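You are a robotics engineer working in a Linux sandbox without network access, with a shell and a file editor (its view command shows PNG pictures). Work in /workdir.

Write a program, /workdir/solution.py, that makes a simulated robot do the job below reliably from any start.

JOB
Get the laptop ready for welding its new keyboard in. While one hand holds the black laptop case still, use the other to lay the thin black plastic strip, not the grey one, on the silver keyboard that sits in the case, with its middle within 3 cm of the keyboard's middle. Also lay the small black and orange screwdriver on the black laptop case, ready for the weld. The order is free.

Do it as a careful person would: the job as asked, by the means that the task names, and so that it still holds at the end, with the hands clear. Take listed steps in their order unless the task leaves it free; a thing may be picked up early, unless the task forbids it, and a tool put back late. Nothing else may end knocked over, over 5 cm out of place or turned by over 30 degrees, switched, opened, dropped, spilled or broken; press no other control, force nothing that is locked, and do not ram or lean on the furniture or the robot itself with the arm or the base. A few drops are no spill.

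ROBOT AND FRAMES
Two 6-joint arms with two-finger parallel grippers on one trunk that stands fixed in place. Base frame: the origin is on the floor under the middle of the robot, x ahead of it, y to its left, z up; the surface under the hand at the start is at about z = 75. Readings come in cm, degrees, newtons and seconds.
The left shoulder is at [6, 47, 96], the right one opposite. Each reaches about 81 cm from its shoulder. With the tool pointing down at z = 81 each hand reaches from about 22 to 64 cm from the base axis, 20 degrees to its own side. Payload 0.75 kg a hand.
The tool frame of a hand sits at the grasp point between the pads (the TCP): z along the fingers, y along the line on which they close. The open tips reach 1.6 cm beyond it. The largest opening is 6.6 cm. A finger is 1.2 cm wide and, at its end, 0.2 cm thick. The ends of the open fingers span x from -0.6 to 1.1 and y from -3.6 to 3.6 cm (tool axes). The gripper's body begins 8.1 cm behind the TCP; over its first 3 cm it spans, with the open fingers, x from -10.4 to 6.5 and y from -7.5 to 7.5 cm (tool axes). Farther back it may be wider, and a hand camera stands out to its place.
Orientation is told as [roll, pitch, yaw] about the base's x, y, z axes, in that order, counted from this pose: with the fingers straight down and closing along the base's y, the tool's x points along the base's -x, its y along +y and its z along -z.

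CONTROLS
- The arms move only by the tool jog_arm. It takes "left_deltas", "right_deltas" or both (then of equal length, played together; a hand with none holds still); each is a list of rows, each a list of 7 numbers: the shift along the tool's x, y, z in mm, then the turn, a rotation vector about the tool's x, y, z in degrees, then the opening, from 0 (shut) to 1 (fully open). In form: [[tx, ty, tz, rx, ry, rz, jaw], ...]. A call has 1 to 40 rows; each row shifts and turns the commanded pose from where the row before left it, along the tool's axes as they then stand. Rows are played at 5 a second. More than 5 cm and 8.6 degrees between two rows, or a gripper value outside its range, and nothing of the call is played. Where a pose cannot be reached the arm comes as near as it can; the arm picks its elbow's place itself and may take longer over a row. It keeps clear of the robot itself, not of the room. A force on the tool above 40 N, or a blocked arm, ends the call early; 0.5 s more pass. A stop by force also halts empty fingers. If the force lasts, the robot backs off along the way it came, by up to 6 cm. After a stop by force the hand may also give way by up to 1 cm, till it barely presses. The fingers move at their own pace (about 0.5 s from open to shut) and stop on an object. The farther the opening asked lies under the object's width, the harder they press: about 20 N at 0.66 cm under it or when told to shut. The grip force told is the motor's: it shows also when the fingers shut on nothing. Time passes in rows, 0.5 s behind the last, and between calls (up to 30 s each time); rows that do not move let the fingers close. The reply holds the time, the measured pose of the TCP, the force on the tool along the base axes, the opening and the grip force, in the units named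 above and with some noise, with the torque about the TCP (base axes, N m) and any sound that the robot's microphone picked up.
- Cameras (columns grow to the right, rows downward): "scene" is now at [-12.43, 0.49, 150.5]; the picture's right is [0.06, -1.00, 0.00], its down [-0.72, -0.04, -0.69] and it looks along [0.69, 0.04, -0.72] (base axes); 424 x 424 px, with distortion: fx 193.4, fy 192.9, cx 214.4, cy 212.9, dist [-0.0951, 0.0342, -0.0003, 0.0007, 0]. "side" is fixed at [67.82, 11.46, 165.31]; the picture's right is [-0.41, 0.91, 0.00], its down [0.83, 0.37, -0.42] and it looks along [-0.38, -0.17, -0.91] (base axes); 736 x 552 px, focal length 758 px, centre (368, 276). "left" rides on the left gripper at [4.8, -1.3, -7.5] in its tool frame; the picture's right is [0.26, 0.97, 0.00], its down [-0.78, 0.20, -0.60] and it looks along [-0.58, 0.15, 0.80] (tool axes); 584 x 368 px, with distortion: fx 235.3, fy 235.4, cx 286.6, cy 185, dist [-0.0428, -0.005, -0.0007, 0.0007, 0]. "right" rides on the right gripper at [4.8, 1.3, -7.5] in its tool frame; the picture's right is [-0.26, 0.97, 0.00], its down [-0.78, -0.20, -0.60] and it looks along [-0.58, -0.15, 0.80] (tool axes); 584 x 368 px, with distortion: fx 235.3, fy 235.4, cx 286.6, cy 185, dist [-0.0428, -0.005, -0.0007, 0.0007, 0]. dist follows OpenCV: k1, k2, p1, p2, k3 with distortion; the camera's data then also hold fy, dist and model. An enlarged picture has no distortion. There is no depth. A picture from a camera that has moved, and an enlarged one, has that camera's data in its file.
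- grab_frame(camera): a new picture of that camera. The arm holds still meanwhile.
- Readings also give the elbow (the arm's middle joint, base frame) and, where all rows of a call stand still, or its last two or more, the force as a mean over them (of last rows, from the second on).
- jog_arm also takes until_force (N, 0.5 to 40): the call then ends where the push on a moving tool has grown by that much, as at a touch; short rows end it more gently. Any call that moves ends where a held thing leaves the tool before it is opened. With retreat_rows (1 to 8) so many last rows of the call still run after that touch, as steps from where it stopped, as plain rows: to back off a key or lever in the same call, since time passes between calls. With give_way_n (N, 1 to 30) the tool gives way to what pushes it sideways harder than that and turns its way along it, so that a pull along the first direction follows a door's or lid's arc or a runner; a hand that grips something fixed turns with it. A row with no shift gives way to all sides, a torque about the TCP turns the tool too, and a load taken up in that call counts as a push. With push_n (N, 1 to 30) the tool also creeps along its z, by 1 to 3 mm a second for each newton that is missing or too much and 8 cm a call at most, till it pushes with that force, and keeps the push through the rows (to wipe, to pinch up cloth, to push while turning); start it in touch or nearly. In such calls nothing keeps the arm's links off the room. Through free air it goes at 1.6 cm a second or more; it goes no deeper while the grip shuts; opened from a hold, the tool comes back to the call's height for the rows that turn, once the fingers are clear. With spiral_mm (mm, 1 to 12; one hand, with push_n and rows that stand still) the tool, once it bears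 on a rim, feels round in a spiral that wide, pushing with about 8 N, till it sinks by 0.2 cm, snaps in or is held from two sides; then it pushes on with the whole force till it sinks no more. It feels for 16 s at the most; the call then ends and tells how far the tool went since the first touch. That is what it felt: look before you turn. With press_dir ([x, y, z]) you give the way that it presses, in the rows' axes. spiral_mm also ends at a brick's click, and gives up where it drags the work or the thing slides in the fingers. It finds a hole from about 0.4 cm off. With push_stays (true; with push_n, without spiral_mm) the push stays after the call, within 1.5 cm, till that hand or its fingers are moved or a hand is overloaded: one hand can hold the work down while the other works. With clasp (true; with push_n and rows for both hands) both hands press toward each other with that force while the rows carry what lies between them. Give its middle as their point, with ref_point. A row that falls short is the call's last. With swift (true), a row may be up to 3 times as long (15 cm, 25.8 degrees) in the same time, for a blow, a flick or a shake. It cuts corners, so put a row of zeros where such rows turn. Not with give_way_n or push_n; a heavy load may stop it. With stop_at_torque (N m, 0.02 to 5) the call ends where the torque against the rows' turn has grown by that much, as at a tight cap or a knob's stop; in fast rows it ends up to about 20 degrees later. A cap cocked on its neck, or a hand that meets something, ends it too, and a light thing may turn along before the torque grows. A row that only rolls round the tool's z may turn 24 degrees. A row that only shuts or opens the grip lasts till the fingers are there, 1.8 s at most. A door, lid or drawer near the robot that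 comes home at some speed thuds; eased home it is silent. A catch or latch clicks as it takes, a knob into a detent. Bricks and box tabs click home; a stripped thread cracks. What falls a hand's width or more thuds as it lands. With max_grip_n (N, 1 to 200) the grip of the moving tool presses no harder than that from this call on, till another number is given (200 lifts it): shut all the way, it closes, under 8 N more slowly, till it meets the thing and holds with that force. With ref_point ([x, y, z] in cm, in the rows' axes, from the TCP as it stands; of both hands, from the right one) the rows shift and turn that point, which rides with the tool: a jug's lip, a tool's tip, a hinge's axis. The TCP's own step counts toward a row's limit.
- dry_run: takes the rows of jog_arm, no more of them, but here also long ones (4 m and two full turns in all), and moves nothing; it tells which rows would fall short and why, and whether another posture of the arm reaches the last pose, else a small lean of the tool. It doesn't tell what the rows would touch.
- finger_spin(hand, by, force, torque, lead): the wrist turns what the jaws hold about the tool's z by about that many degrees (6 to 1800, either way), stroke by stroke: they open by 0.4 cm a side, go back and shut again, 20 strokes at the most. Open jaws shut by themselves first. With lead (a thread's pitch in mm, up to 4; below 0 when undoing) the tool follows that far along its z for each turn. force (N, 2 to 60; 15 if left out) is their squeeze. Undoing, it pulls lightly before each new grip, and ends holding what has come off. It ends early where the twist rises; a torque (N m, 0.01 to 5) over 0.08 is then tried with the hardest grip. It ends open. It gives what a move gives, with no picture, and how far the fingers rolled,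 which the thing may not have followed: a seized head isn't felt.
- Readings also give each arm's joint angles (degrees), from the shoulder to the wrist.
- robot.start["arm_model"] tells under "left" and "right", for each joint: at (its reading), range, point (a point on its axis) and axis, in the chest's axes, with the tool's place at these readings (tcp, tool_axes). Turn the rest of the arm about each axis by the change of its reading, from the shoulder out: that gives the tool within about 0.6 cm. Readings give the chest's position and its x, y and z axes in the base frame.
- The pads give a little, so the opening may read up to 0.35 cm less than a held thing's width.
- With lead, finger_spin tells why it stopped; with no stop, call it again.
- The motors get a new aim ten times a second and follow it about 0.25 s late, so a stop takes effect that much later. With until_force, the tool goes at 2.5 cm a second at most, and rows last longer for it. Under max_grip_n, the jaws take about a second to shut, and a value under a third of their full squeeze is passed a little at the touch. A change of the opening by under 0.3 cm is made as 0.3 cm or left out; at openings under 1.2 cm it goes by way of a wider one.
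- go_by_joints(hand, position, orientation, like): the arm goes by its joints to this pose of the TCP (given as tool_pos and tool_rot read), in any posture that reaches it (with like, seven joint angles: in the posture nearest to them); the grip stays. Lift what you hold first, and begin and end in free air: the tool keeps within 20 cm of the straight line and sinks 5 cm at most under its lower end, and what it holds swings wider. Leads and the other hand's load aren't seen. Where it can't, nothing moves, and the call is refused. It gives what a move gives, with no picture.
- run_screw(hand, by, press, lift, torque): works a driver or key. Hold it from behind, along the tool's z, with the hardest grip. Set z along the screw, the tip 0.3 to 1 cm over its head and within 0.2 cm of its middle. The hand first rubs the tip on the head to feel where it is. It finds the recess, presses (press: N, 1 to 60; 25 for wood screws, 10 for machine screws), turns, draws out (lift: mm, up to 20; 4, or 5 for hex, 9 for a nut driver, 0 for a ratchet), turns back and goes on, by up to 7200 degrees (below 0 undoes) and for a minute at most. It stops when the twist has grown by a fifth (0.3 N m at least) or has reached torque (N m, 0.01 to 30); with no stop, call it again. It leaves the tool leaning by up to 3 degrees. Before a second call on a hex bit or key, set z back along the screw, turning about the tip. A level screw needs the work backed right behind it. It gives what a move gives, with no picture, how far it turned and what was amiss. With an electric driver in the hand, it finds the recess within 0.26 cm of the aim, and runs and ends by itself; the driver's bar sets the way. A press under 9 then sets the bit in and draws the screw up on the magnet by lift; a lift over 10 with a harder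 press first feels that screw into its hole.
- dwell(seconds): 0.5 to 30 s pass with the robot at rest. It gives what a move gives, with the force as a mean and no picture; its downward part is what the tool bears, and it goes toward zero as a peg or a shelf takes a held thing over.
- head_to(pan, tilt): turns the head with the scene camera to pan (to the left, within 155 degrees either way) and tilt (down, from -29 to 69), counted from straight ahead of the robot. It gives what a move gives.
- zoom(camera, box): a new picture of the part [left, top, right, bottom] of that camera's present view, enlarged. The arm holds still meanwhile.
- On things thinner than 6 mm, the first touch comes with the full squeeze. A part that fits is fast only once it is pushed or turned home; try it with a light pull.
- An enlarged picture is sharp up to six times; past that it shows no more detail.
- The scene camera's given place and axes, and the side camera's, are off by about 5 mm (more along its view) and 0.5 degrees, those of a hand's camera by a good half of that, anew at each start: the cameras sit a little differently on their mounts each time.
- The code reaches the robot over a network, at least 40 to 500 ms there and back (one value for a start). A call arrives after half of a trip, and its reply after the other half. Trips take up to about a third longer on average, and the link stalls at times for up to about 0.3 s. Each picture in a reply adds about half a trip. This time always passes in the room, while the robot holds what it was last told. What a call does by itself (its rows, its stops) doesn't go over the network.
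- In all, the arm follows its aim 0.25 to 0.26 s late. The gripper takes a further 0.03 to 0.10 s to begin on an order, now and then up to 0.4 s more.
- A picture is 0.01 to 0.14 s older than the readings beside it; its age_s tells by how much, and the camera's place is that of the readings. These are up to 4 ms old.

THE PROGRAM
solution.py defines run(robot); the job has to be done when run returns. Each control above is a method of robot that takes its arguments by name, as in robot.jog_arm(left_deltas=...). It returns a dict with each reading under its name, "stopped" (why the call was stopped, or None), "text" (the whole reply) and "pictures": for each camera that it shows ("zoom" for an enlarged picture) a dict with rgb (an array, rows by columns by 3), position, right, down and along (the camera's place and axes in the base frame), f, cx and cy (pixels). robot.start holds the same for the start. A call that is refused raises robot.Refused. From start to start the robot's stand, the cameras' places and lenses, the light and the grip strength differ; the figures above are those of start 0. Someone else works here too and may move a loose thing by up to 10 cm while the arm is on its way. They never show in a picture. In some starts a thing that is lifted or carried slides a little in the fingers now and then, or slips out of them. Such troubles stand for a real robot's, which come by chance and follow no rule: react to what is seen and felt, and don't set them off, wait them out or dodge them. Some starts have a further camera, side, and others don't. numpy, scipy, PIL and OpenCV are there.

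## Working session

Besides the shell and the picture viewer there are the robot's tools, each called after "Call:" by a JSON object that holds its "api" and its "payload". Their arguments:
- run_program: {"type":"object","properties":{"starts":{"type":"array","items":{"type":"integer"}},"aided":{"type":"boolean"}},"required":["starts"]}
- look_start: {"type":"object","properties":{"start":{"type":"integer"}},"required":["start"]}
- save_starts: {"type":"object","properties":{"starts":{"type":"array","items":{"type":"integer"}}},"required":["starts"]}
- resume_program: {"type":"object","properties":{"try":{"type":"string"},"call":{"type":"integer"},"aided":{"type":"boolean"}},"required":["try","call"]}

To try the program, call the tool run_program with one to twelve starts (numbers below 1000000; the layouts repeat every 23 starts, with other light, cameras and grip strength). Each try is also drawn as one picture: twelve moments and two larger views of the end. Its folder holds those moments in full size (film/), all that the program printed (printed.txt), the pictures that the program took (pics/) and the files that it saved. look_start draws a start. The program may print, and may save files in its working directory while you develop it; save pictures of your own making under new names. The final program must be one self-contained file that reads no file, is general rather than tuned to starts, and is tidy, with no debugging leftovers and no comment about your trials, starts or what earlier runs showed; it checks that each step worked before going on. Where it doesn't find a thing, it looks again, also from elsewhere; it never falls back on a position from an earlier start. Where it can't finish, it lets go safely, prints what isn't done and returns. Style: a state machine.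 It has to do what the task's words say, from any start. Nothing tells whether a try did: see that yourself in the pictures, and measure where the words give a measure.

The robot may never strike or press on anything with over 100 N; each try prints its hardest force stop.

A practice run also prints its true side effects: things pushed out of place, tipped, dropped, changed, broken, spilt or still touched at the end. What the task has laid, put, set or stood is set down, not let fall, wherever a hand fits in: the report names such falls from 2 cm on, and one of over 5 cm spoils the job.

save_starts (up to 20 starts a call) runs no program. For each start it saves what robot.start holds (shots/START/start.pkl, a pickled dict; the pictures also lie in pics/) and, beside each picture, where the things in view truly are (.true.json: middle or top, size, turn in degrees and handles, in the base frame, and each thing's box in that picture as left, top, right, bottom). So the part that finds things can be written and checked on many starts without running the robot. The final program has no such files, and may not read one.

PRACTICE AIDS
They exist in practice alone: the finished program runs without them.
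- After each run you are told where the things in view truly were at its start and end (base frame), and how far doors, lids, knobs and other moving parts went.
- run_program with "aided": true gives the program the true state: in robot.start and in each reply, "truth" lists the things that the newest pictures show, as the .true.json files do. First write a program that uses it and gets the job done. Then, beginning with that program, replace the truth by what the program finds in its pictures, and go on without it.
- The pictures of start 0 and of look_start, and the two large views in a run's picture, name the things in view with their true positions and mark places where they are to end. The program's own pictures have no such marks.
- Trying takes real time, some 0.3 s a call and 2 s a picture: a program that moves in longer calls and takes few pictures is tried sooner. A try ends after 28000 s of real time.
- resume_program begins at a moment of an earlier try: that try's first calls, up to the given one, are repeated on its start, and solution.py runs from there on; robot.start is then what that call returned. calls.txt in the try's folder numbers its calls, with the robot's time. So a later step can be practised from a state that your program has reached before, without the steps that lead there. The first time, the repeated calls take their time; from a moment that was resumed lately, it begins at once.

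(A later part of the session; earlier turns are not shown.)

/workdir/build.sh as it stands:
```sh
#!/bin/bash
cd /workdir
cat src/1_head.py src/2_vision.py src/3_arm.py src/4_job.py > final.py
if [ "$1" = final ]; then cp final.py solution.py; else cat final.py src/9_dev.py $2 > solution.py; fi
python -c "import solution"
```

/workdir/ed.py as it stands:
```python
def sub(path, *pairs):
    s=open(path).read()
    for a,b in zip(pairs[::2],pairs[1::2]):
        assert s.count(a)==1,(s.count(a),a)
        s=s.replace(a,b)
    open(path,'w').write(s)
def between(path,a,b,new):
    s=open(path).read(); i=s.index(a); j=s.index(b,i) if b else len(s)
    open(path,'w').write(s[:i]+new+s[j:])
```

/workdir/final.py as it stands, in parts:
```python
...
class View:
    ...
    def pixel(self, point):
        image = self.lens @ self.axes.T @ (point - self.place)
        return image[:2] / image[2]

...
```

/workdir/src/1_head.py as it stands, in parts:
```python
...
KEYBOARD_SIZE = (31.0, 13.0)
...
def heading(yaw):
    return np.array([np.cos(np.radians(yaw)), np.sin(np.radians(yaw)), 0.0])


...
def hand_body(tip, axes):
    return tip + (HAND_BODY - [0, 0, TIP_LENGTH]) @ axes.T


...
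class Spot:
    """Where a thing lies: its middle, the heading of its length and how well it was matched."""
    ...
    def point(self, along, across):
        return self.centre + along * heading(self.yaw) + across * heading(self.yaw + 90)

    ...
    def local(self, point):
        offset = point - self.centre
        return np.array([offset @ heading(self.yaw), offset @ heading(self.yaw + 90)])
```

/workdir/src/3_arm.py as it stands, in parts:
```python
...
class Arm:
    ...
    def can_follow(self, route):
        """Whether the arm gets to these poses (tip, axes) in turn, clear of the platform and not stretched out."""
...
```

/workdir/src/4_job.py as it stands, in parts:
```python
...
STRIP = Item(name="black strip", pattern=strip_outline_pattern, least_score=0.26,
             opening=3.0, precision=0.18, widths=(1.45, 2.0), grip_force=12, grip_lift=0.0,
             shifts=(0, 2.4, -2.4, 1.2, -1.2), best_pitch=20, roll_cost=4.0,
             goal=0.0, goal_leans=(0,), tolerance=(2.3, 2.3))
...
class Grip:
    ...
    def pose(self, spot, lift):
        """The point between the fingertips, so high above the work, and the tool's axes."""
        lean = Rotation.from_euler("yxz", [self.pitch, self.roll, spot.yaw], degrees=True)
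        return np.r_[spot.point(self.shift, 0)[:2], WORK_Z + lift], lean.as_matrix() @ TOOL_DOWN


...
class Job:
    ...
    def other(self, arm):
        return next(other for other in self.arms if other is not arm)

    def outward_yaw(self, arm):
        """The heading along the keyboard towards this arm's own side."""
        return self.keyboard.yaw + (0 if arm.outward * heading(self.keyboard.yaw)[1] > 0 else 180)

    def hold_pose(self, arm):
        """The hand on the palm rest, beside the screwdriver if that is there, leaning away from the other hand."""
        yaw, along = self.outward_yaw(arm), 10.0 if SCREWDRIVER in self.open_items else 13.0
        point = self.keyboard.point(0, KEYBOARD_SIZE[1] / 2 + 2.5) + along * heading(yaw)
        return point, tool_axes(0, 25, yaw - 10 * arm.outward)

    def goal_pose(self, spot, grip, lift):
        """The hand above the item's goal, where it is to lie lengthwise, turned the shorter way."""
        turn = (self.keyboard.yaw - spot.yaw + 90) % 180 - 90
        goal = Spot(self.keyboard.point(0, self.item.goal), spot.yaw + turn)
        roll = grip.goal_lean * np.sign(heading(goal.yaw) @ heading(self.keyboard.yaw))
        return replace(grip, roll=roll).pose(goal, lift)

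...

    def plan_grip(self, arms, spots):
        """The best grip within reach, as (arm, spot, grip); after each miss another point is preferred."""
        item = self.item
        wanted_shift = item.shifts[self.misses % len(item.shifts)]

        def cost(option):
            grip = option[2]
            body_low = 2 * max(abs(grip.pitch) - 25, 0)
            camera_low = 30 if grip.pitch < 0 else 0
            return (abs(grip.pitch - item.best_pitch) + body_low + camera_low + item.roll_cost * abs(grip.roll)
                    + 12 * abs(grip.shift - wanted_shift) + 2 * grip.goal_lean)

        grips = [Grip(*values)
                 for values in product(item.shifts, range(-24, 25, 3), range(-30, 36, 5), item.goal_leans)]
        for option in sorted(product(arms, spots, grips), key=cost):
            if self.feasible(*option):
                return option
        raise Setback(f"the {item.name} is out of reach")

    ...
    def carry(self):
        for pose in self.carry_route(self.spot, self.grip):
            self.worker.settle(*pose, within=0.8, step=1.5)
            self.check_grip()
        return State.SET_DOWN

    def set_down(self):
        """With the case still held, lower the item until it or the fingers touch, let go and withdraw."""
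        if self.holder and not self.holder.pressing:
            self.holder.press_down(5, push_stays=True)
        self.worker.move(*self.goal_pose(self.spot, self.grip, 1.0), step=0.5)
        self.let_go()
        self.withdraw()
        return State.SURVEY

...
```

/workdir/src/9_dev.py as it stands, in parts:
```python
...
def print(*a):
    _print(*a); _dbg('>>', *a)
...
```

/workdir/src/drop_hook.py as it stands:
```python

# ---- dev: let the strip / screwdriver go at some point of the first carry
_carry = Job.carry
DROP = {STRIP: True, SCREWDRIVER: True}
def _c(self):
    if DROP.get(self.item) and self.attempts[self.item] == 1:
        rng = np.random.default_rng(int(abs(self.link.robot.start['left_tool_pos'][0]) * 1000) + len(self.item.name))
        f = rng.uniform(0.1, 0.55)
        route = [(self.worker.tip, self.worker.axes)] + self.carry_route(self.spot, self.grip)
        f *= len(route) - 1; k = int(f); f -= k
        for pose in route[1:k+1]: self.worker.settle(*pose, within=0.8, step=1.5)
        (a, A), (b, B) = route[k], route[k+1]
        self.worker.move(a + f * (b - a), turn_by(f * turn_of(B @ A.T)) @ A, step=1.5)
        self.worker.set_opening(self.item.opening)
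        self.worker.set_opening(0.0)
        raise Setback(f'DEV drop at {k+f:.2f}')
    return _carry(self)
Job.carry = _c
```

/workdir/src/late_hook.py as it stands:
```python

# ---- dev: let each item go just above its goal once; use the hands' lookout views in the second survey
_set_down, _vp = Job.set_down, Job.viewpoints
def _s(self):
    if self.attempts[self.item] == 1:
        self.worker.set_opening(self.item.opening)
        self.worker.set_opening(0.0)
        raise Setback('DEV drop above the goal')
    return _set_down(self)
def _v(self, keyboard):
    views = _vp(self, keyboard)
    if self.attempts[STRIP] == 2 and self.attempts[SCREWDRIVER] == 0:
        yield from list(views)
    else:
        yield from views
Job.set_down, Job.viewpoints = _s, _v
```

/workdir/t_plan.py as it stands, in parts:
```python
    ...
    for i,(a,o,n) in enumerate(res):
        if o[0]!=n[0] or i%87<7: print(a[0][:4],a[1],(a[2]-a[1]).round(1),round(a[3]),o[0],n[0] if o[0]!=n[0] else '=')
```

```bash
cd /workdir && cat > /tmp/e4.py <<'EOF'
import sys; sys.path.insert(0,'/workdir')
from ed import sub, between
between('src/4_job.py','    def goal_pose(','    def plan_grip(','''    def goal_pose(self, arm, spot, grip, lift):
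        """The hand above the item's goal, where it is to lie lengthwise.

        With the strip the hand leans away from the holding one; the screwdriver is turned the shorter way.
        """
        nearest_yaw = spot.yaw + (self.keyboard.yaw - spot.yaw + 90) % 180 - 90
        goal = Spot(self.keyboard.point(0, self.item.goal), self.outward_yaw(arm) if self.item is STRIP else nearest_yaw)
        roll = grip.goal_lean * np.sign(heading(goal.yaw) @ heading(self.keyboard.yaw))
        return replace(grip, roll=roll).pose(goal, lift)

    def carry_route(self, arm, spot, grip):
        """A low way to the goal, clear of the flat lead at the keyboard's end; it turns only over the keyboard."""
        route = [self.goal_pose(arm, spot, grip, self.CARRY_LIFT)]
        along, across = self.keyboard.local(spot.centre)
        if across < -KEYBOARD_SIZE[1] / 4:
            entry = self.keyboard.point(np.clip(along, -4, 4), -KEYBOARD_SIZE[1] / 4)
            route.insert(0, grip.pose(Spot(entry, spot.yaw), self.CARRY_LIFT))
        return route

    def feasible(self, arm, spot, grip):
        """Whether the arm can take the item so and bring it to its goal, clear of a hand that holds the case."""
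        route = [grip.pose(spot, self.HOVER_LIFT), grip.pose(spot, -0.7),
                 *self.carry_route(arm, spot, grip), self.goal_pose(arm, spot, grip, 0.0)]
        if self.item is STRIP:
            holder = hand_body(*self.hold_pose(self.other(arm)))
            if any(cdist(hand_body(*pose), holder).min() < 1.5 for pose in route):
                return False
        return arm.can_follow(route)

''')
sub('src/4_job.py',
"for pose in self.carry_route(self.spot, self.grip):","for pose in self.carry_route(self.worker, self.spot, self.grip):",
"self.goal_pose(self.spot, self.grip, 1.0)","self.goal_pose(self.worker, self.spot, self.grip, 1.0)")
sub('src/drop_hook.py',"self.carry_route(self.spot","self.carry_route(self.worker, self.spot")
EOF
python /tmp/e4.py && ./build.sh dev src/late_hook.py && sed -i 's/if o\[0\]!=n\[0\] or i%87<7:/if n[0] is None or abs(n[0][3])>9 or not 5<=n[0][4]<=25 or (a[0]=="STRIP" and n[0][1]*(1 if n[0][0]=="l" else -1)<-45):/' t_plan.py && python t_plan.py | head -120
```

```text
none old/new 3 3 261 time max 1.9659216930000003 4.942802065
STRI (40.2, 4.3) [21.1  4.4] 43 None =
STRI (40.2, 4.3) [5.5 0.5] -34 ('l', -34, -1.2, 0, 0, 0) ('l', 146, 0, 18, 25, 0)
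STRI (40.2, 4.3) [17.3 -2. ] 94 ('l', 94, 0, -18, 25, 0) =
STRI (40.2, 4.3) [ 8.2 -4.9] 22 ('l', -158, 0, 15, 10, 0) ('l', 22, 0, -24, 10, 0)
STRI (40.2, 4.3) [18.4  0.6] 120 ('l', 120, 0, 0, 30, 0) =
STRI (40.2, 4.3) [19.7 -1. ] 89 ('l', 89, 0, -24, 25, 0) =
STRI (40.2, 4.3) [12.8  1.6] 63 ('l', 63, 0, -12, 20, 0) =
STRI (40.2, 4.3) [16.1 -6. ] 40 ('r', 40, -1.2, 0, -25, 0) ('r', -140, 1.2, -18, 25, 0)
STRI (40.2, 4.3) [ 8.9 -8.3] 42 ('r', 42, 0, 0, -15, 0) ('r', -138, 0, -18, 20, 0)
STRI (40.2, 4.3) [19.7  3.9] 59 ('l', 59, 0, -24, 15, 0) =
STRI (40.2, 4.3) [20.8  6.4] 110 ('l', 110, 0, 0, 30, 0) =
STRI (40.2, 4.3) [-2.1  7. ] -49 ('l', -49, 0, 0, 10, 0) ('l', -49, 0, 0, 15, 0)
STRI (40.2, 4.3) [12.9  0.6] 65 ('l', 65, 0, -12, 20, 0) =
STRI (40.2, 4.3) [ 7.3 -8.8] -24 ('r', -24, 0, 15, 20, 0) =
STRI (40.2, 4.3) [20.7  5.9] 71 ('l', 71, 0, -21, 20, 0) =
STRI (40.2, 4.3) [19.9  0.4] 70 None =
STRI (40.2, 4.3) [6.  6.5] -46 ('l', -46, 0, 0, 5, 0) =
STRI (40.2, 4.3) [10.2 -0.8] 48 ('l', 48, 0, -15, 20, 0) =
STRI (40.2, 4.3) [20.8  6.8] 62 ('l', 62, 0, -24, 20, 0) =
STRI (40.2, 4.3) [ 0.2 -7.9] 41 ('l', 41, 0, -9, 20, 0) ('r', -139, 0, -15, 25, 0)
STRI (40.2, 4.3) [18.7  9.4] 60 ('l', 60, 0, -15, 20, 0) =
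STRI (40.2, 4.3) [19.  2.] 44 None =
SCRE (35.2, 9.3) [-10.   0.] 89 ('l', 89, 0, 0, 0, 10) =
STRI (35.2, 9.3) [13.4 11.3] 133 ('l', -47, 0, 0, 20, 0) =
STRI (35.2, 9.3) [9.9 7.6] -63 ('l', -63, 0, 0, 20, 0) =
STRI (35.2, 9.3) [ 9.6 -7.1] -9 ('l', -9, -2.4, 0, 0, 0) ('l', -9, 0, -18, 5, 0)
STRI (35.2, 9.3) [-2.5 -7.6] 9 ('l', 9, 0, 0, 20, 0) ('r', 9, 0, 12, 20, 0)
SCRE (35.2, 4.3) [-10.   0.] 89 ('l', 89, 0, 0, 0, 10) =
STRI (35.2, 4.3) [18. -4.] 81 ('r', -99, 1.2, 0, 30, 0) =
STRI (35.2, 4.3) [4.1 7.1] -59 ('l', 121, 0, 0, 20, 0) ('l', -59, 0, 0, 20, 0)
STRI (35.2, 4.3) [16.8  0.1] 65 ('r', -115, 1.2, 0, 30, 0) =
STRI (35.2, 4.3) [17.2  2.7] 54 ('l', 54, 0, -12, 20, 0) =
STRI (35.2, 4.3) [13.7 -2.2] 32 ('l', -148, 0, 12, 15, 0) ('l', 32, 0, -15, 5, 0)
STRI (35.2, 4.3) [18.2  1.3] 60 ('l', 60, 0, -15, 20, 0) =
STRI (35.2, 4.3) [18.4  0.4] 65 ('r', -115, 1.2, 0, 35, 0) =
```

```bash
cd /workdir && cat > /tmp/e5.py <<'EOF'
import sys; sys.path.insert(0,'/workdir')
from ed import sub, between
between('src/4_job.py','    def goal_pose(','    def carry_route(','''    def goal_yaw(self, arm, spot):
        """Lengthwise: with the strip the hand leans away from the holding one; the screwdriver turns the least."""
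        if self.item is STRIP:
            return self.outward_yaw(arm)
        return spot.yaw + (self.keyboard.yaw - spot.yaw + 90) % 180 - 90

    def goal_pose(self, arm, spot, grip, lift):
        goal = Spot(self.keyboard.point(0, self.item.goal), self.goal_yaw(arm, spot))
        roll = grip.goal_lean * np.sign(heading(goal.yaw) @ heading(self.keyboard.yaw))
        return replace(grip, roll=roll).pose(goal, lift)

''')
sub('src/4_job.py',
"""            grip = option[2]
""","""            arm, spot, grip = option
            turn = abs((self.goal_yaw(arm, spot) - spot.yaw + 180) % 360 - 180)
""",
"+ 2 * grip.goal_lean)","+ 2 * grip.goal_lean + 0.05 * turn)")
EOF
python /tmp/e5.py && ./build.sh dev src/late_hook.py && python t_plan.py | head -120 | awk 'NR==1 || /\(35.2/'; awk 'length>120{print FILENAME": "FNR": "length}' final.py
```

```text
none old/new 3 3 261 time max 1.8589751010000004 4.892403161999999
SCRE (35.2, 9.3) [-10.   0.] 89 ('l', 89, 0, 0, 0, 10) =
STRI (35.2, 9.3) [13.4 11.3] 133 ('l', -47, 0, 0, 20, 0) =
STRI (35.2, 9.3) [ 9.6 -7.1] -9 ('l', -9, -2.4, 0, 0, 0) ('l', -9, 0, -18, 5, 0)
STRI (35.2, 9.3) [-2.5 -7.6] 9 ('l', 9, 0, 0, 20, 0) ('r', 9, 0, 12, 20, 0)
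SCRE (35.2, 4.3) [-10.   0.] 89 ('l', 89, 0, 0, 0, 10) =
STRI (35.2, 4.3) [18. -4.] 81 ('r', -99, 1.2, 0, 30, 0) =
STRI (35.2, 4.3) [16.8  0.1] 65 ('r', -115, 1.2, 0, 30, 0) =
STRI (35.2, 4.3) [17.2  2.7] 54 ('l', 54, 0, -12, 20, 0) =
STRI (35.2, 4.3) [13.7 -2.2] 32 ('l', -148, 0, 12, 15, 0) ('l', 32, 0, -15, 5, 0)
STRI (35.2, 4.3) [18.2  1.3] 60 ('l', 60, 0, -15, 20, 0) =
STRI (35.2, 4.3) [18.4  0.4] 65 ('r', -115, 1.2, 0, 35, 0) =
```

Call:
{"api": "run_program", "payload": {"starts": [119,125,124,129]}}

```text
start 119: the program ran to its end; ended at 215 s after 113 calls; force stops 0; side effects: none; picture: runs/026_start119/film.png
truly, at the start (base frame, cm): black plastic strip middle [47.2, 11.9, 75.7], turned -106.0 degrees; laptop top case middle [32.1, 9.0, 75.6], turned -90.0 degrees; new laptop keyboard middle [35.2, 9.3, 75.6], turned -90.0 degrees; small screwdriver middle [56.1, -4.5, 76.7], turned 84.0 degrees; keyboard flat lead end middle [37.0, -3.5, 78.3], turned to -0.0 degrees (shut -25.0, open 150.0); keyboard flat lead middle [31.7, -5.3, 77.8], turned to -0.1 degrees (shut -25.0, open 150.0); pliers middle [29.9, -17.2, 75.8], turned -178.0 degrees; silicone repair mat middle [40.7, 8.3, 75.4], turned -90.0 degrees; green soldering iron middle [31.1, 35.0, 76.3], turned -72.0 degrees; second parts box lid middle [53.0, 21.6, 75.9], turned to -0.0 degrees (shut 0.0, open 186.0); steel pry tool middle [45.4, 5.6, 75.4], turned -92.0 degrees; first parts box lid middle [53.0, 26.1, 75.9], turned to -0.0 degrees (shut 0.0, open 186.0); steel bracket middle [43.5, 34.2, 75.1], turned -90.0 degrees; tweezers arm middle [52.0, 0.4, 76.1], turned to -0.0 degrees (shut 0.0, open 3.0); steel tweezers middle [52.0, -0.1, 75.6],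 turned -94.0 degrees; grey plastic strip middle [53.2, 10.9, 75.6], turned -97.0 degrees
truly, at the end (base frame, cm): black plastic strip middle [35.0, 9.2, 75.9], turned -89.0 degrees; laptop top case middle [32.2, 9.1, 75.6], turned -90.0 degrees; new laptop keyboard middle [35.3, 9.4, 75.6], turned -90.0 degrees; small screwdriver middle [25.0, 14.3, 76.4], turned 94.0 degrees; green soldering iron middle [31.1, 35.0, 76.3], turned -72.0 degrees; thermometer switch middle [36.2, -45.3, 78.1], turned to -12.0 degrees (shut -12.0, open 12.0); tip thermometer middle [41.0, -43.0, 76.6], turned -90.0 degrees; steel bracket middle [43.5, 34.2, 75.1], turned -90.0 degrees; pliers middle [29.9, -17.2, 75.8], turned -178.0 degrees; big flat screwdriver middle [26.7, -56.4, 76.2], turned -90.0 degrees; old laptop keyboard middle [46.0, -28.1, 75.3], turned 2.0 degrees; small wooden brush middle [51.0, -28.0, 75.9], turned -165.0 degrees; first parts box lid middle [53.1, 26.2, 75.9], turned to -0.0 degrees (shut 0.0, open 186.0); keyboard flat lead middle [32.0, -5.2, 77.6], turned to -4.6 degrees (shut -25.0, open 150.0); sponge middle [55.0, -41.0, 76.6]; second parts box lid middle [53.1, 21.7, 75.9], turned to -0.0 degrees (shut 0.0, open 186.0)
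truly, parts that move: keyboard flat lead end turns from -25 (shut) to 150 (open) degrees: -0 at the start, -1.2 to -0 on the way, -1.2 at the end; keyboard flat lead turns from -25 (shut) to 150 (open) degrees: -0.1 at the start, -4.6 to -0.1 on the way, -4.6 at the end; second parts box lid turns from 0 (shut) to 186 (open) degrees: -0 at the start, -0 to -0 on the way, -0 at the end; first parts box lid turns from 0 (shut) to 186 (open) degrees: -0 at the start, -0 to -0 on the way, -0 at the end; tweezers arm turns from 0 (shut) to 3 (open) degrees: -0 at the start, -0 to -0 on the way, -0 at the end; thermometer switch turns from -12 (shut) to 12 (open) degrees: -12 at the start, -12 to -12 on the way, -12 at the end; third parts box lid turns from 0 (shut) to 186 (open) degrees: 185.8 at the start, 185.8 to 185.8 on the way, 185.8 at the end
The left hand goes for the black strip.
CARRY: jog_arm was stopped: stopped in row 3 (left hand): the held thing left the tool; the commanded pose is now the measured one
The left hand goes for the black strip.
The right hand goes for the screwdriver.
SET_DOWN: jog_arm was stopped: stopped in row 2 (right hand): the held thing left the tool; the commanded pose is now the measured one
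The left hand goes for the screwdriver.
Done: the strip lies on the keyboard and the screwdriver on the case.

start 125: the program ran to its end; ended at 264 s after 109 calls; force stops 0; side effects: none; picture: runs/026_start125/film.png
truly, at the start (base frame, cm): black plastic strip middle [47.2, 11.8, 75.7], turned -106.0 degrees; laptop top case middle [32.1, 9.0, 75.6], turned -90.0 degrees; new laptop keyboard middle [35.2, 9.3, 75.6], turned -90.0 degrees; small screwdriver middle [56.1, -4.5, 76.7], turned 84.0 degrees; keyboard flat lead end middle [37.0, -3.6, 78.3], turned to -0.0 degrees (shut -25.0, open 150.0); keyboard flat lead middle [31.7, -5.4, 77.8], turned to -0.1 degrees (shut -25.0, open 150.0); pliers middle [29.9, -17.2, 75.8], turned -178.0 degrees; green soldering iron middle [31.1, 35.0, 76.3], turned -72.0 degrees; steel pry tool middle [45.4, 5.6, 75.4], turned -92.0 degrees; steel bracket middle [43.5, 34.2, 75.1], turned -90.0 degrees; tweezers arm middle [52.0, 0.4, 76.1], turned to -0.0 degrees (shut 0.0, open 3.0); silicone repair mat middle [40.7, 8.3, 75.4], turned -90.0 degrees; steel tweezers middle [52.0, -0.1, 75.6], turned -94.0 degrees; first parts box lid middle [53.0, 26.1, 75.9], turned to -0.0 degrees (shut 0.0, open 186.0); second parts box lid middle [53.0, 21.6, 75.9], turned to -0.0 degrees (shut 0.0, open 186.0); old laptop keyboard middle [46.0, -28.1, 75.3], turned 2.0 degrees
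truly, at the end (base frame, cm): black plastic strip middle [35.5, 10.2, 75.9], turned -91.0 degrees; laptop top case middle [32.2, 9.2, 75.6], turned -90.0 degrees; new laptop keyboard middle [35.3, 9.5, 75.6], turned -90.0 degrees; small screwdriver middle [25.6, 14.6, 76.4], turned 93.0 degrees; green soldering iron middle [31.1, 35.0, 76.3], turned -72.0 degrees; thermometer switch middle [36.2, -45.3, 78.1], turned to -12.0 degrees (shut -12.0, open 12.0); tip thermometer middle [41.0, -43.0, 76.6], turned -90.0 degrees; steel bracket middle [43.5, 34.2, 75.1], turned -90.0 degrees; pliers middle [29.9, -17.2, 75.8], turned -178.0 degrees; old laptop keyboard middle [46.0, -28.1, 75.3], turned 2.0 degrees; big flat screwdriver middle [26.7, -56.4, 76.2], turned -90.0 degrees; small wooden brush middle [51.0, -28.0, 75.9], turned -165.0 degrees; first parts box lid middle [53.1, 26.2, 75.9], turned to -0.0 degrees (shut 0.0, open 186.0); keyboard flat lead middle [32.0, -5.2, 77.5], turned to -5.3 degrees (shut -25.0, open 150.0); second parts box lid middle [53.1, 21.7, 75.9], turned to -0.0 degrees (shut 0.0, open 186.0); sponge middle [55.0, -41.0, 76.6]
truly, parts that move: keyboard flat lead end turns from -25 (shut) to 150 (open) degrees: -0 at the start, -1.3 to -0 on the way, -1.3 at the end; keyboard flat lead turns from -25 (shut) to 150 (open) degrees: -0.1 at the start, -5.3 to -0.1 on the way, -5.3 at the end; tweezers arm turns from 0 (shut) to 3 (open) degrees: -0 at the start, -0 to -0 on the way, -0 at the end; first parts box lid turns from 0 (shut) to 186 (open) degrees: -0 at the start, -0 to -0 on the way, -0 at the end; second parts box lid turns from 0 (shut) to 186 (open) degrees: -0 at the start, -0 to -0 on the way, -0 at the end; thermometer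 switch turns from -12 (shut) to 12 (open) degrees: -12 at the start, -12 to -12 on the way, -12 at the end; third parts box lid turns from 0 (shut) to 186 (open) degrees: 185.8 at the start, 185.8 to 185.8 on the way, 185.8 at the end
The left hand goes for the black strip.
SET_DOWN: DEV drop above the goal
The left hand goes for the black strip.
The right hand goes for the screwdriver.
SET_DOWN: DEV drop above the goal
The left hand goes for the screwdriver.
Done: the strip lies on the keyboard and the screwdriver on the case.

start 124: the program ran to its end; ended at 339 s after 175 calls; force stops 0; side effects: none; picture: runs/026_start124/film.png
truly, at the start (base frame, cm): black plastic strip middle [52.2, 6.8, 75.7], turned -106.0 degrees; laptop top case middle [37.1, 4.0, 75.6], turned -90.0 degrees; new laptop keyboard middle [40.2, 4.3, 75.6], turned -90.0 degrees; small screwdriver middle [61.1, -9.5, 76.7], turned 84.0 degrees; keyboard flat lead middle [36.7, -10.4, 77.8], turned to -0.1 degrees (shut -25.0, open 150.0); keyboard flat lead end middle [42.0, -8.6, 78.3], turned to -0.0 degrees (shut -25.0, open 150.0); pliers middle [34.9, -22.2, 75.8], turned -178.0 degrees; steel pry tool middle [50.4, 0.6, 75.4], turned -92.0 degrees; silicone repair mat middle [45.7, 3.3, 75.4], turned -90.0 degrees; tweezers arm middle [57.0, -4.6, 76.1], turned to -0.0 degrees (shut 0.0, open 3.0); steel tweezers middle [57.0, -5.1, 75.6], turned -94.0 degrees; green soldering iron middle [36.1, 30.0, 76.3], turned -72.0 degrees; old laptop keyboard middle [51.0, -33.1, 75.3], turned 2.0 degrees; grey plastic strip middle [58.2, 5.8, 75.6], turned -97.0 degrees; steel bracket middle [48.5, 29.2, 75.1], turned -90.0 degrees; small wooden brush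 middle [56.0, -33.0, 75.9], turned -165.0 degrees
truly, at the end (base frame, cm): black plastic strip middle [40.7, 5.2, 75.9], turned -90.0 degrees; laptop top case middle [37.3, 4.2, 75.6], turned -90.0 degrees; new laptop keyboard middle [40.4, 4.5, 75.6], turned -90.0 degrees; small screwdriver middle [29.7, 8.2, 76.5], turned 91.0 degrees; green soldering iron middle [36.1, 30.0, 76.3], turned -72.0 degrees; pliers middle [34.9, -22.2, 75.8], turned -178.0 degrees; thermometer switch middle [41.2, -50.3, 78.1], turned to -12.0 degrees (shut -12.0, open 12.0); steel bracket middle [48.5, 29.2, 75.1], turned -90.0 degrees; tip thermometer middle [46.0, -48.0, 76.6], turned -90.0 degrees; old laptop keyboard middle [51.0, -33.1, 75.3], turned 2.0 degrees; keyboard flat lead middle [37.2, -10.1, 77.4], turned to -7.0 degrees (shut -25.0, open 150.0); big flat screwdriver middle [31.7, -61.4, 76.2], turned -90.0 degrees; small wooden brush middle [56.0, -33.0, 75.9], turned -165.0 degrees; keyboard flat lead end middle [42.4, -8.3, 77.3], turned to -1.7 degrees (shut -25.0, open 150.0); first parts box lid middle [58.2, 21.2, 75.9], turned to -0.0 degrees (shut 0.0, open 186.0); sponge middle [60.0, -46.0, 76.6]
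truly, parts that move: keyboard flat lead turns from -25 (shut) to 150 (open) degrees: -0.1 at the start, -7 to -0.1 on the way, -7 at the end; keyboard flat lead end turns from -25 (shut) to 150 (open) degrees: -0 at the start, -1.7 to -0 on the way, -1.7 at the end; tweezers arm turns from 0 (shut) to 3 (open) degrees: -0 at the start, -0 to -0 on the way, -0 at the end; thermometer switch turns from -12 (shut) to 12 (open) degrees: -12 at the start, -12 to -12 on the way, -12 at the end; first parts box lid turns from 0 (shut) to 186 (open) degrees: -0 at the start, -0 to -0 on the way, -0 at the end; second parts box lid turns from 0 (shut) to 186 (open) degrees: -0 at the start, -0 to -0 on the way, -0 at the end; third parts box lid turns from 0 (shut) to 186 (open) degrees: 185.6 at the start, 185.6 to 185.8 on the way, 185.8 at the end
The left hand goes for the black strip.
SET_DOWN: DEV drop above the goal
The left hand goes for the black strip.
The right hand goes for the screwdriver.
CARRY: jog_arm was stopped: stopped in row 15 (right hand): the held thing left the tool; the commanded pose is now the measured one
The right hand goes for the screwdriver.
CARRY: jog_arm was stopped: stopped in row 1 (right hand): the held thing left the tool; the commanded pose is now the measured one
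The right hand goes for the screwdriver.
CARRY: jog_arm was stopped: stopped in row 7 (right hand): the held thing left the tool; the commanded pose is now the measured one
The left hand goes for the screwdriver.
The left hand goes for the black strip.
Done: the strip lies on the keyboard and the screwdriver on the case.

start 129: the program ran to its end; ended at 256 s after 128 calls; force stops 0; side effects: none; picture: runs/026_start129/film.png
truly, at the start (base frame, cm): black plastic strip middle [47.2, 6.9, 75.7], turned -106.0 degrees; laptop top case middle [32.1, 4.0, 75.6], turned -90.0 degrees; new laptop keyboard middle [35.2, 4.3, 75.6], turned -90.0 degrees; small screwdriver middle [56.1, -9.5, 76.7], turned 84.0 degrees; keyboard flat lead middle [31.7, -10.3, 77.8], turned to -0.1 degrees (shut -25.0, open 150.0); keyboard flat lead end middle [37.0, -8.5, 78.3], turned to -0.0 degrees (shut -25.0, open 150.0); pliers middle [29.9, -22.2, 75.8], turned -178.0 degrees; silicone repair mat middle [40.7, 3.3, 75.4], turned -90.0 degrees; green soldering iron middle [31.1, 30.0, 76.3], turned -72.0 degrees; steel pry tool middle [45.4, 0.6, 75.4], turned -92.0 degrees; second parts box lid middle [53.0, 16.6, 75.9], turned to -0.0 degrees (shut 0.0, open 186.0); steel bracket middle [43.5, 29.2, 75.1], turned -90.0 degrees; grey plastic strip middle [53.2, 5.9, 75.6], turned -97.0 degrees; first parts box lid middle [53.0, 21.1, 75.9], turned to -0.0 degrees (shut 0.0, open 186.0); tweezers arm middle [52.0, -4.6, 76.1], turned to -0.0 degrees (shut 0.0, open 3.0); old laptop keyboard middle [46.0, -33.1, 75.3], turned 2.0 degrees
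truly, at the end (base frame, cm): black plastic strip middle [35.3, 4.7, 75.9], turned -89.0 degrees; laptop top case middle [32.3, 4.2, 75.6], turned -90.0 degrees; new laptop keyboard middle [35.4, 4.5, 75.6], turned -90.0 degrees; small screwdriver middle [25.3, 10.1, 76.4], turned 94.0 degrees; green soldering iron middle [31.1, 30.0, 76.3], turned -72.0 degrees; pliers middle [29.9, -22.2, 75.8], turned -178.0 degrees; steel bracket middle [43.5, 29.2, 75.1], turned -90.0 degrees; old laptop keyboard middle [46.0, -33.1, 75.3], turned 2.0 degrees; tip thermometer middle [41.0, -48.0, 76.6], turned -90.0 degrees; small wooden brush middle [51.0, -33.0, 75.9], turned -165.0 degrees; keyboard flat lead middle [32.2, -10.1, 77.5], turned to -5.9 degrees (shut -25.0, open 150.0); big flat screwdriver middle [26.7, -61.4, 76.2], turned -90.0 degrees; keyboard flat lead end middle [37.4, -8.3, 77.4], turned to -1.5 degrees (shut -25.0, open 150.0); first parts box lid middle [53.2, 21.2, 75.9], turned to -0.0 degrees (shut 0.0, open 186.0); sponge middle [55.0, -46.0, 76.6]; second parts box lid middle [53.2, 16.7, 75.9], turned to -0.0 degrees (shut 0.0, open 186.0)
truly, parts that move: keyboard flat lead turns from -25 (shut) to 150 (open) degrees: -0.1 at the start, -5.9 to -0.1 on the way, -5.9 at the end; keyboard flat lead end turns from -25 (shut) to 150 (open) degrees: -0 at the start, -1.5 to -0 on the way, -1.5 at the end; second parts box lid turns from 0 (shut) to 186 (open) degrees: -0 at the start, -0 to -0 on the way, -0 at the end; first parts box lid turns from 0 (shut) to 186 (open) degrees: -0 at the start, -0 to -0 on the way, -0 at the end; tweezers arm turns from 0 (shut) to 3 (open) degrees: -0 at the start, -0 to -0 on the way, -0 at the end; thermometer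 switch turns from -12 (shut) to 12 (open) degrees: -12 at the start, -12 to -12 on the way, -12 at the end; third parts box lid turns from 0 (shut) to 186 (open) degrees: 185.6 at the start, 185.6 to 185.8 on the way, 185.8 at the end
The left hand goes for the black strip.
The fingers missed the black strip and try another point.
The fingers missed the black strip and try another point.
SET_DOWN: DEV drop above the goal
The left hand goes for the black strip.
The right hand goes for the screwdriver.
SET_DOWN: DEV drop above the goal
The left hand goes for the screwdriver.
Done: the strip lies on the keyboard and the screwdriver on the case.
```

```bash
cd /workdir && python summ.py 026 && sed -n 9,75p runs/026_start129/out.txt | cut -c1-190
```

```text
== 026_start119
h.37 b.80(47.8,12.7,73) P(0,0,20) 
L:strip c.38 c.75 c.41 P(0,0,20) o.63 o.57 W1.68@77.54 [CARRY: jog_arm was stopped: stopped in row 3 (left hand): the held ] h.37 d.81(36.0,9.4,89) P(0,0,20) 
L:strip c.38 c.78 c.39 P(0,0,20) o.51 o.44 N o.43 W1.68@77.57 c.75 c.60 h.39 d.84(35.6,9.9,91) P(0,3,25) 
R:screw c.38 P(0,0,25) h.17 h.04 W2.38@78.48 [SET_DOWN: jog_arm was stopped: stopped in row 2 (right hand): the h] h.48 d.85(35.6,10.0,91) P(0,0,0) 
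L:screw c.38 P(0,0,0) h.31 h.26 W2.41@78.08 h.49 d.84(35.7,9.8,91) [Done: the strip lies on the keyboard and the screwdriver on the cas]
== 026_start124
h.32 b.74(51.3,7.7,73) P(0,0,20) 
L:strip c.43 c.80 c.41 P(0,-3,25) o.60 o.52 W1.7@77.03 [SET_DOWN: DEV drop above the goal] h.32 d.89(39.7,4.8,90) P(0,0,20) 
L:strip c.45 c.81 c.46 P(0,0,20) o.59 o.53 W1.68@77.25 c.70 c.78 h.32 d.87(40.0,5.6,90) P(0,6,25) 
R:screw c.44 P(0,6,25) h.21 h.19 W2.34@77.77 [CARRY: jog_arm was stopped: stopped in row 15 (right hand): the hel] h.49 d.84(40.8,2.8,90) P(0,0,10) 
R:screw c.42 P(0,0,10) h.31 h.19 W2.35@78.14 [CARRY: jog_arm was stopped: stopped in row 1 (right hand): the held] h.47 d.83(40.8,2.8,90) P(0.8,0,10) 
R:screw c.42 P(0.8,0,10) h.31 h.23 W2.42@77.95 [CARRY: jog_arm was stopped: stopped in row 7 (right hand): the held] h.41 d.83(40.8,3.1,90) P(0,0,5) 
L:screw c.44 P(0,0,5) h.28 h.28 W2.32@77.84 h.47 d.84(40.8,2.8,90) P(0,0,20) 
L:strip c.38 c.89 c.45 P(0,0,20) o.61 o.59 W1.66@77.26 h.48 d.84(40.0,5.7,91) [Done: the strip lies on the keyboard and the screwdriver on the cas]
== 026_start125
h.47 b.79(46.1,11.5,73) P(0,0,20) 
L:strip c.37 c.77 c.43 P(0,0,20) o.59 o.53 N o.55 W1.67@77.54 [SET_DOWN: DEV drop above the goal] h.48 d.73(34.1,8.5,89) P(0,0,20) 
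L:strip c.38 c.79 c.42 P(0,0,20) o.50 o.49 W1.69@77.63 c.73 c.60 h.47 d.75(34.5,9.8,89) P(0,6,25) 
R:screw c.37 P(0,0,25) h.23 h.19 W2.37@77.83 [SET_DOWN: DEV drop above the goal] h.57 d.74(34.5,9.8,89) P(0,0,5) 
L:screw c.41 P(0,0,5) h.36 P(0,0,0) h.23 N h.22 W2.37@78.18 h.59 d.75(34.5,9.8,89) [Done: the strip lies on the keyboard and the screwdriver on the cas]
== 026_start129
h.36 b.79(47.6,8.3,71) P(0,0,20) 
L:strip c.41 c.76 c.42 P(0,0,20) o.63 o.61 N o.60 W2.26@77.57 [The fingers missed the black strip and try another point.] P(2.4,0,20) o.67 o.48 W1.27@77.59 [The fingers missed the black strip and try another point.] P(-2.4,0,20) o.61 o.54 N o.53 W1.69@77.51 [SET_DOWN: DEV drop above the goal] h.35 d.94(35.3,5.3,89) P(0,0,20) 
L:strip c.37 c.77 c.41 P(0,0,20) o.44 o.44 N o.43 W1.68@77.66 c.63 c.64 h.36 d.92(35.8,6.0,90) P(0,0,15) 
R:screw c.37 P(0,0,10) h.16 h.15 W2.35@78.24 [SET_DOWN: DEV drop above the goal] h.48 d.92(35.8,6.0,90) P(0,0,0) 
L:screw c.39 P(0,0,0) h.17 h.18 W2.39@78.18 h.54 d.92(35.8,6.0,90) [Done: the strip lies on the keyboard and the screwdriver on the cas]
   plan left 71 Grip(shift=0, roll=0, pitch=20, goal_lean=0)
>> The left hand goes for the black strip.
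#4 t=9.5 follow<move<_m r n=16 p=[36.13, 4.19, 86.21] r=[-0.4, 26.8, -91.6] F=[-8.8, -14.2, 2.5] w=3.0  
      aim [35.4  5.6 85.7] miss [ 0.74 -0.69 -0.92] [-1.2  0.4 -0.2]
#5 grab_frame {'camera': 'right'}
   E=[-1.3  0.1 -0.3] shift=[0. 0. 0.]
   case_shift [-0.13 -1.3   0.  ] 0.41
#6 t=11.9 follow<move<_m r n=6 p=[25.9, -5.8, 85.32] r=[0.5, 26.5, -81.3] F=[8.6, 11.6, -4.8] w=0.0  
      aim [26.06 -5.5  83.7 ] miss [-0.25  0.37  0.17] [ 0.3 -0.1 -0.6]
#7 t=13.4 follow<move<_m r n=5 p=[25.97, -6.42, 78.95] r=[0.1, 26.1, -80.6] F=[1.6, 3.0, 5.8] w=0.0  
      aim [26.06 -5.5  77.5 ] miss [-0.2  -0.26 -0.  ] [-0.2  0.2  0.3]
#8 t=15.6 press_down<hold_case<<module> r n=8 p=[26.03, -6.35, 77.1] r=[0.2, 26.6, -80.4] F=[-2.0, -5.3, 15.0] w=0.0 {'push_n': 5, 'push_stays': True} 
#9 t=17.8 press_down<hold_case<<module> r n=8 p=[26.04, -6.34, 77.1] r=[0.1, 26.5, -80.8] F=[-1.9, -4.3, 14.6] w=0.0 {'push_n': 5, 'push_stays': True} 
#10 zoom {'camera': 'scene', 'box': [142, 128, 274, 260]}
   case_shift [0. 0. 0.] 0.76
#11 t=21.8 follow<move<_m l n=16 p=[35.7, 5.02, 86.28] r=[0.4, 27.1, 88.8] F=[-9.8, 12.0, 2.0] w=3.0  
      aim [35.27  4.3  85.7 ] miss [ 0.4  -0.01 -0.84] [ 0.9  0.3 -0.1]
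#12 grab_frame {'camera': 'left'}
   E=[ 1.8 -2.1 -4.8] shift=[0. 0. 0.]
   case_shift [-0.03 -1.2   0.  ] 0.42
   plan left 71 Grip(shift=0, roll=0, pitch=20, goal_lean=0)
#13 t=24.3 follow<move<_m l n=6 p=[47.78, 7.57, 82.19] r=[2.1, 22.4, 76.8] F=[-20.0, 13.7, 1.6] w=3.0  
      aim [47.6   7.06 80.7 ] miss [-0.01 -0.01 -0.01] [0.1 0.5 0.2]
#14 grab_frame {'camera': 'left'}
   E=[ 2.2 -1.7 -4.3] shift=[-0.58  0.12  0.  ]
   strip_outline_pattern [47.57  7.33 75.7 ] yaw=73.2 s=0.63
#15 t=26.5 follow<move<_m l n=5 p=[47.59, 7.99, 78.64] r=[1.5, 22.8, 77.9] F=[4.9, -2.4, 4.8] w=3.0  
      aim [47.57  7.33 77.3 ] miss [-0.15  0.13 -0.16] [-0.2  0.3 -0.2]
#16 grab_frame {'camera': 'left'}
   E=[ 2.2 -1.8 -4.6] shift=[-0.58  0.12  0.  ]
   strip_outline_pattern [47.61  7.38 75.7 ] yaw=72.5 s=0.61
#17 t=27.8 follow<nudge<align l n=1 p=[47.68, 7.97, 78.44] r=[1.1, 22.9, 77.9] F=[-2.0, -0.4, 4.3] w=3.0  
#18 grab_frame {'camera': 'left'}
   E=[ 2.2 -1.7 -4.6] shift=[-0.58  0.12  0.  ]
   strip_outline_pattern [47.61  7.38 75.7 ] yaw=72.5 s=0.60
#19 t=32.5 press_down<take<<module> l n=18 p=[47.76, 8.03, 77.57] r=[0.9, 22.9, 77.7] F=[-7.0, 5.2, 8.1] w=2.94 {'push_n': 2} 
#20 t=36.7 press_down<take<<module> l n=18 p=[47.77, 8.03, 77.57] r=[1.0, 23.0, 77.7] F=[-6.4, 4.9, 7.5] w=2.94 {'push_n': 2} 
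#21 t=42.6 set_opening<take<<module> l n=3 p=[47.74, 7.94, 77.57] r=[0.9, 23.2, 78.2] F=[6.8, -5.5, 6.9] w=2.26 {'max_grip_n': 12, 'give_way_n': 1} 
>> The fingers missed the black strip and try another point.
#22 t=44.0 set_opening<take<<module> l n=3 p=[47.62, 7.95, 77.58] r=[1.0, 23.1, 78.0] F=[2.6, -1.3, 8.1] w=2.86 {'give_way_n': 1} 
#23 t=45.6 follow<move<_m l n=5 p=[47.83, 7.95, 82.06] r=[0.6, 22.7, 77.7] F=[-2.2, 0.4, -8.8] w=2.96  
      aim [47.46  7.41 80.7 ] miss [ 0.22  0.01 -0.14] [ 0.3 -0.5 -0.2]
   plan left 72 Grip(shift=2.4, roll=0, pitch=20, goal_lean=0)
#24 t=46.4 follow<move<_m l n=1 p=[48.15, 10.22, 82.12] r=[1.6, 22.7, 77.4] F=[14.1, -10.0, -6.5] w=2.96  
      aim [48.34  9.67 80.7 ] miss [-0.36  0.03 -0.08] [-0.   0.4 -0.3]
#25 grab_frame {'camera': 'left'}
   E=[ 2.2 -1.4 -4.5] shift=[-0.58  0.12  0.  ]
   strip_outline_pattern [47.52  7.47 75.7 ] yaw=71.8 s=0.67
#26 t=48.7 follow<move<_m l n=5 p=[48.49, 10.24, 79.08] r=[0.8, 22.7, 76.5] F=[1.9, -2.2, 5.1] w=2.96  
      aim [48.27  9.75 77.3 ] miss [ 0.05 -0.04  0.28] [-0.2  0.1 -0. ]
#27 grab_frame {'camera': 'left'}
   E=[ 2.4 -1.6 -4.6] shift=[-0.58  0.12  0.  ]
   strip_outline_pattern [47.27  6.64 75.7 ] yaw=71.8 s=0.48
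#28 t=53.5 press_down<take<<module> l n=18 p=[48.52, 10.23, 77.6] r=[0.7, 22.9, 76.6] F=[-5.0, 3.1, 7.6] w=3.0 {'push_n': 2} 
#29 t=57.6 press_down<take<<module> l n=18 p=[48.53, 10.23, 77.6] r=[0.8, 22.9, 76.7] F=[-4.1, 3.6, 8.8] w=3.0 {'push_n': 2} 
#30 t=64.1 set_opening<take<<module> l n=3 p=[48.19, 10.25, 77.59] r=[1.3, 22.8, 76.8] F=[-8.9, 3.5, 5.0] w=1.27 {'max_grip_n': 12, 'give_way_n': 1} 
>> The fingers missed the black strip and try another point.
#31 t=65.5 set_opening<take<<module> l n=3 p=[48.19, 10.27, 77.59] r=[1.4, 22.8, 76.8] F=[-5.7, 2.5, 3.2] w=2.96 {'give_way_n': 1} 
#32 t=67.1 follow<move<_m l n=5 p=[48.58, 10.36, 82.5] r=[0.8, 22.3, 76.7] F=[-2.0, 0.1, -9.3] w=2.96  
      aim [48.01  9.75 80.7 ] miss [0.41 0.1  0.29] [ 0.3 -0.7  0.1]
   plan left 72 Grip(shift=-2.4, roll=0, pitch=20, goal_lean=0)
#33 t=68.5 follow<move<_m l n=3 p=[46.8, 4.87, 82.35] r=[0.3, 22.7, 76.2] F=[-20.4, 16.0, 2.3] w=2.96  
      aim [46.52  4.36 80.7 ] miss [ 0.12 -0.01  0.15] [-0.2 -0.5 -0.3]
#34 grab_frame {'camera': 'left'}
   E=[ 2.3 -2.  -4.3] shift=[-0.58  0.12  0.  ]
   strip_outline_pattern [47.88  7.16 75.7 ] yaw=77.0 s=0.61
#35 t=70.8 follow<move<_m l n=5 p=[47.2, 5.17, 78.9] r=[1.9, 22.9, 81.8] F=[4.1, -3.2, 6.0] w=2.96  
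```

```bash
cd /workdir && cat > t_close2.py <<'EOF'
import pickle,glob,sys,numpy as np,cv2
import final as F
def mk(cls,d):
    o=cls.__new__(cls); o.__dict__.update(d); return o
L=[]
for f in sorted(glob.glob('runs/02[3-9]*/rec.pkl')):
    for e in pickle.load(open(f,'rb')):
        if e[0]=='search' and e[2]=='handle_pattern': L.append((e[4]['score'],f.split('/')[1],e))
L.sort(key=lambda r:r[0]); print([round(r[0],2) for r in L[:30]],len(L))
ims=[];seen=set()
for s,name,e in L:
    if name[4:] in seen: continue
    seen.add(name[4:])
    v=mk(F.View,e[1]); sp=mk(F.Spot,e[4]); im=v.rgb.copy()
    c=[v.pixel(sp.point(a*3.8,b*1.25)) for a,b in ((-1,-1),(1,-1),(1,1),(-1,1))]
    cv2.polylines(im,[np.rint(c).astype(np.int32)],True,(0,255,0),1)
    im=np.ascontiguousarray(im[:330,130:450]); cv2.putText(im,f"{name[-3:]} {sp.score:.2f} z{v.place[2]:.1f}",(5,15),0,0.5,(255,255,0),1); ims.append(im)
ims=ims[:8]
cv2.imwrite('v/a.png',np.vstack([np.hstack(ims[i:i+4]) for i in range(0,len(ims),4)])[...,::-1])
EOF
python t_close2.py
```

```text
[0.04, 0.05, 0.05, 0.1, 0.12, 0.13, 0.13, 0.13, 0.13, 0.13, 0.14, 0.15, 0.15, 0.15, 0.15, 0.16, 0.16, 0.16, 0.16, 0.16, 0.16, 0.16, 0.17, 0.17, 0.17, 0.17, 0.17, 0.17, 0.17, 0.18] 99
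```

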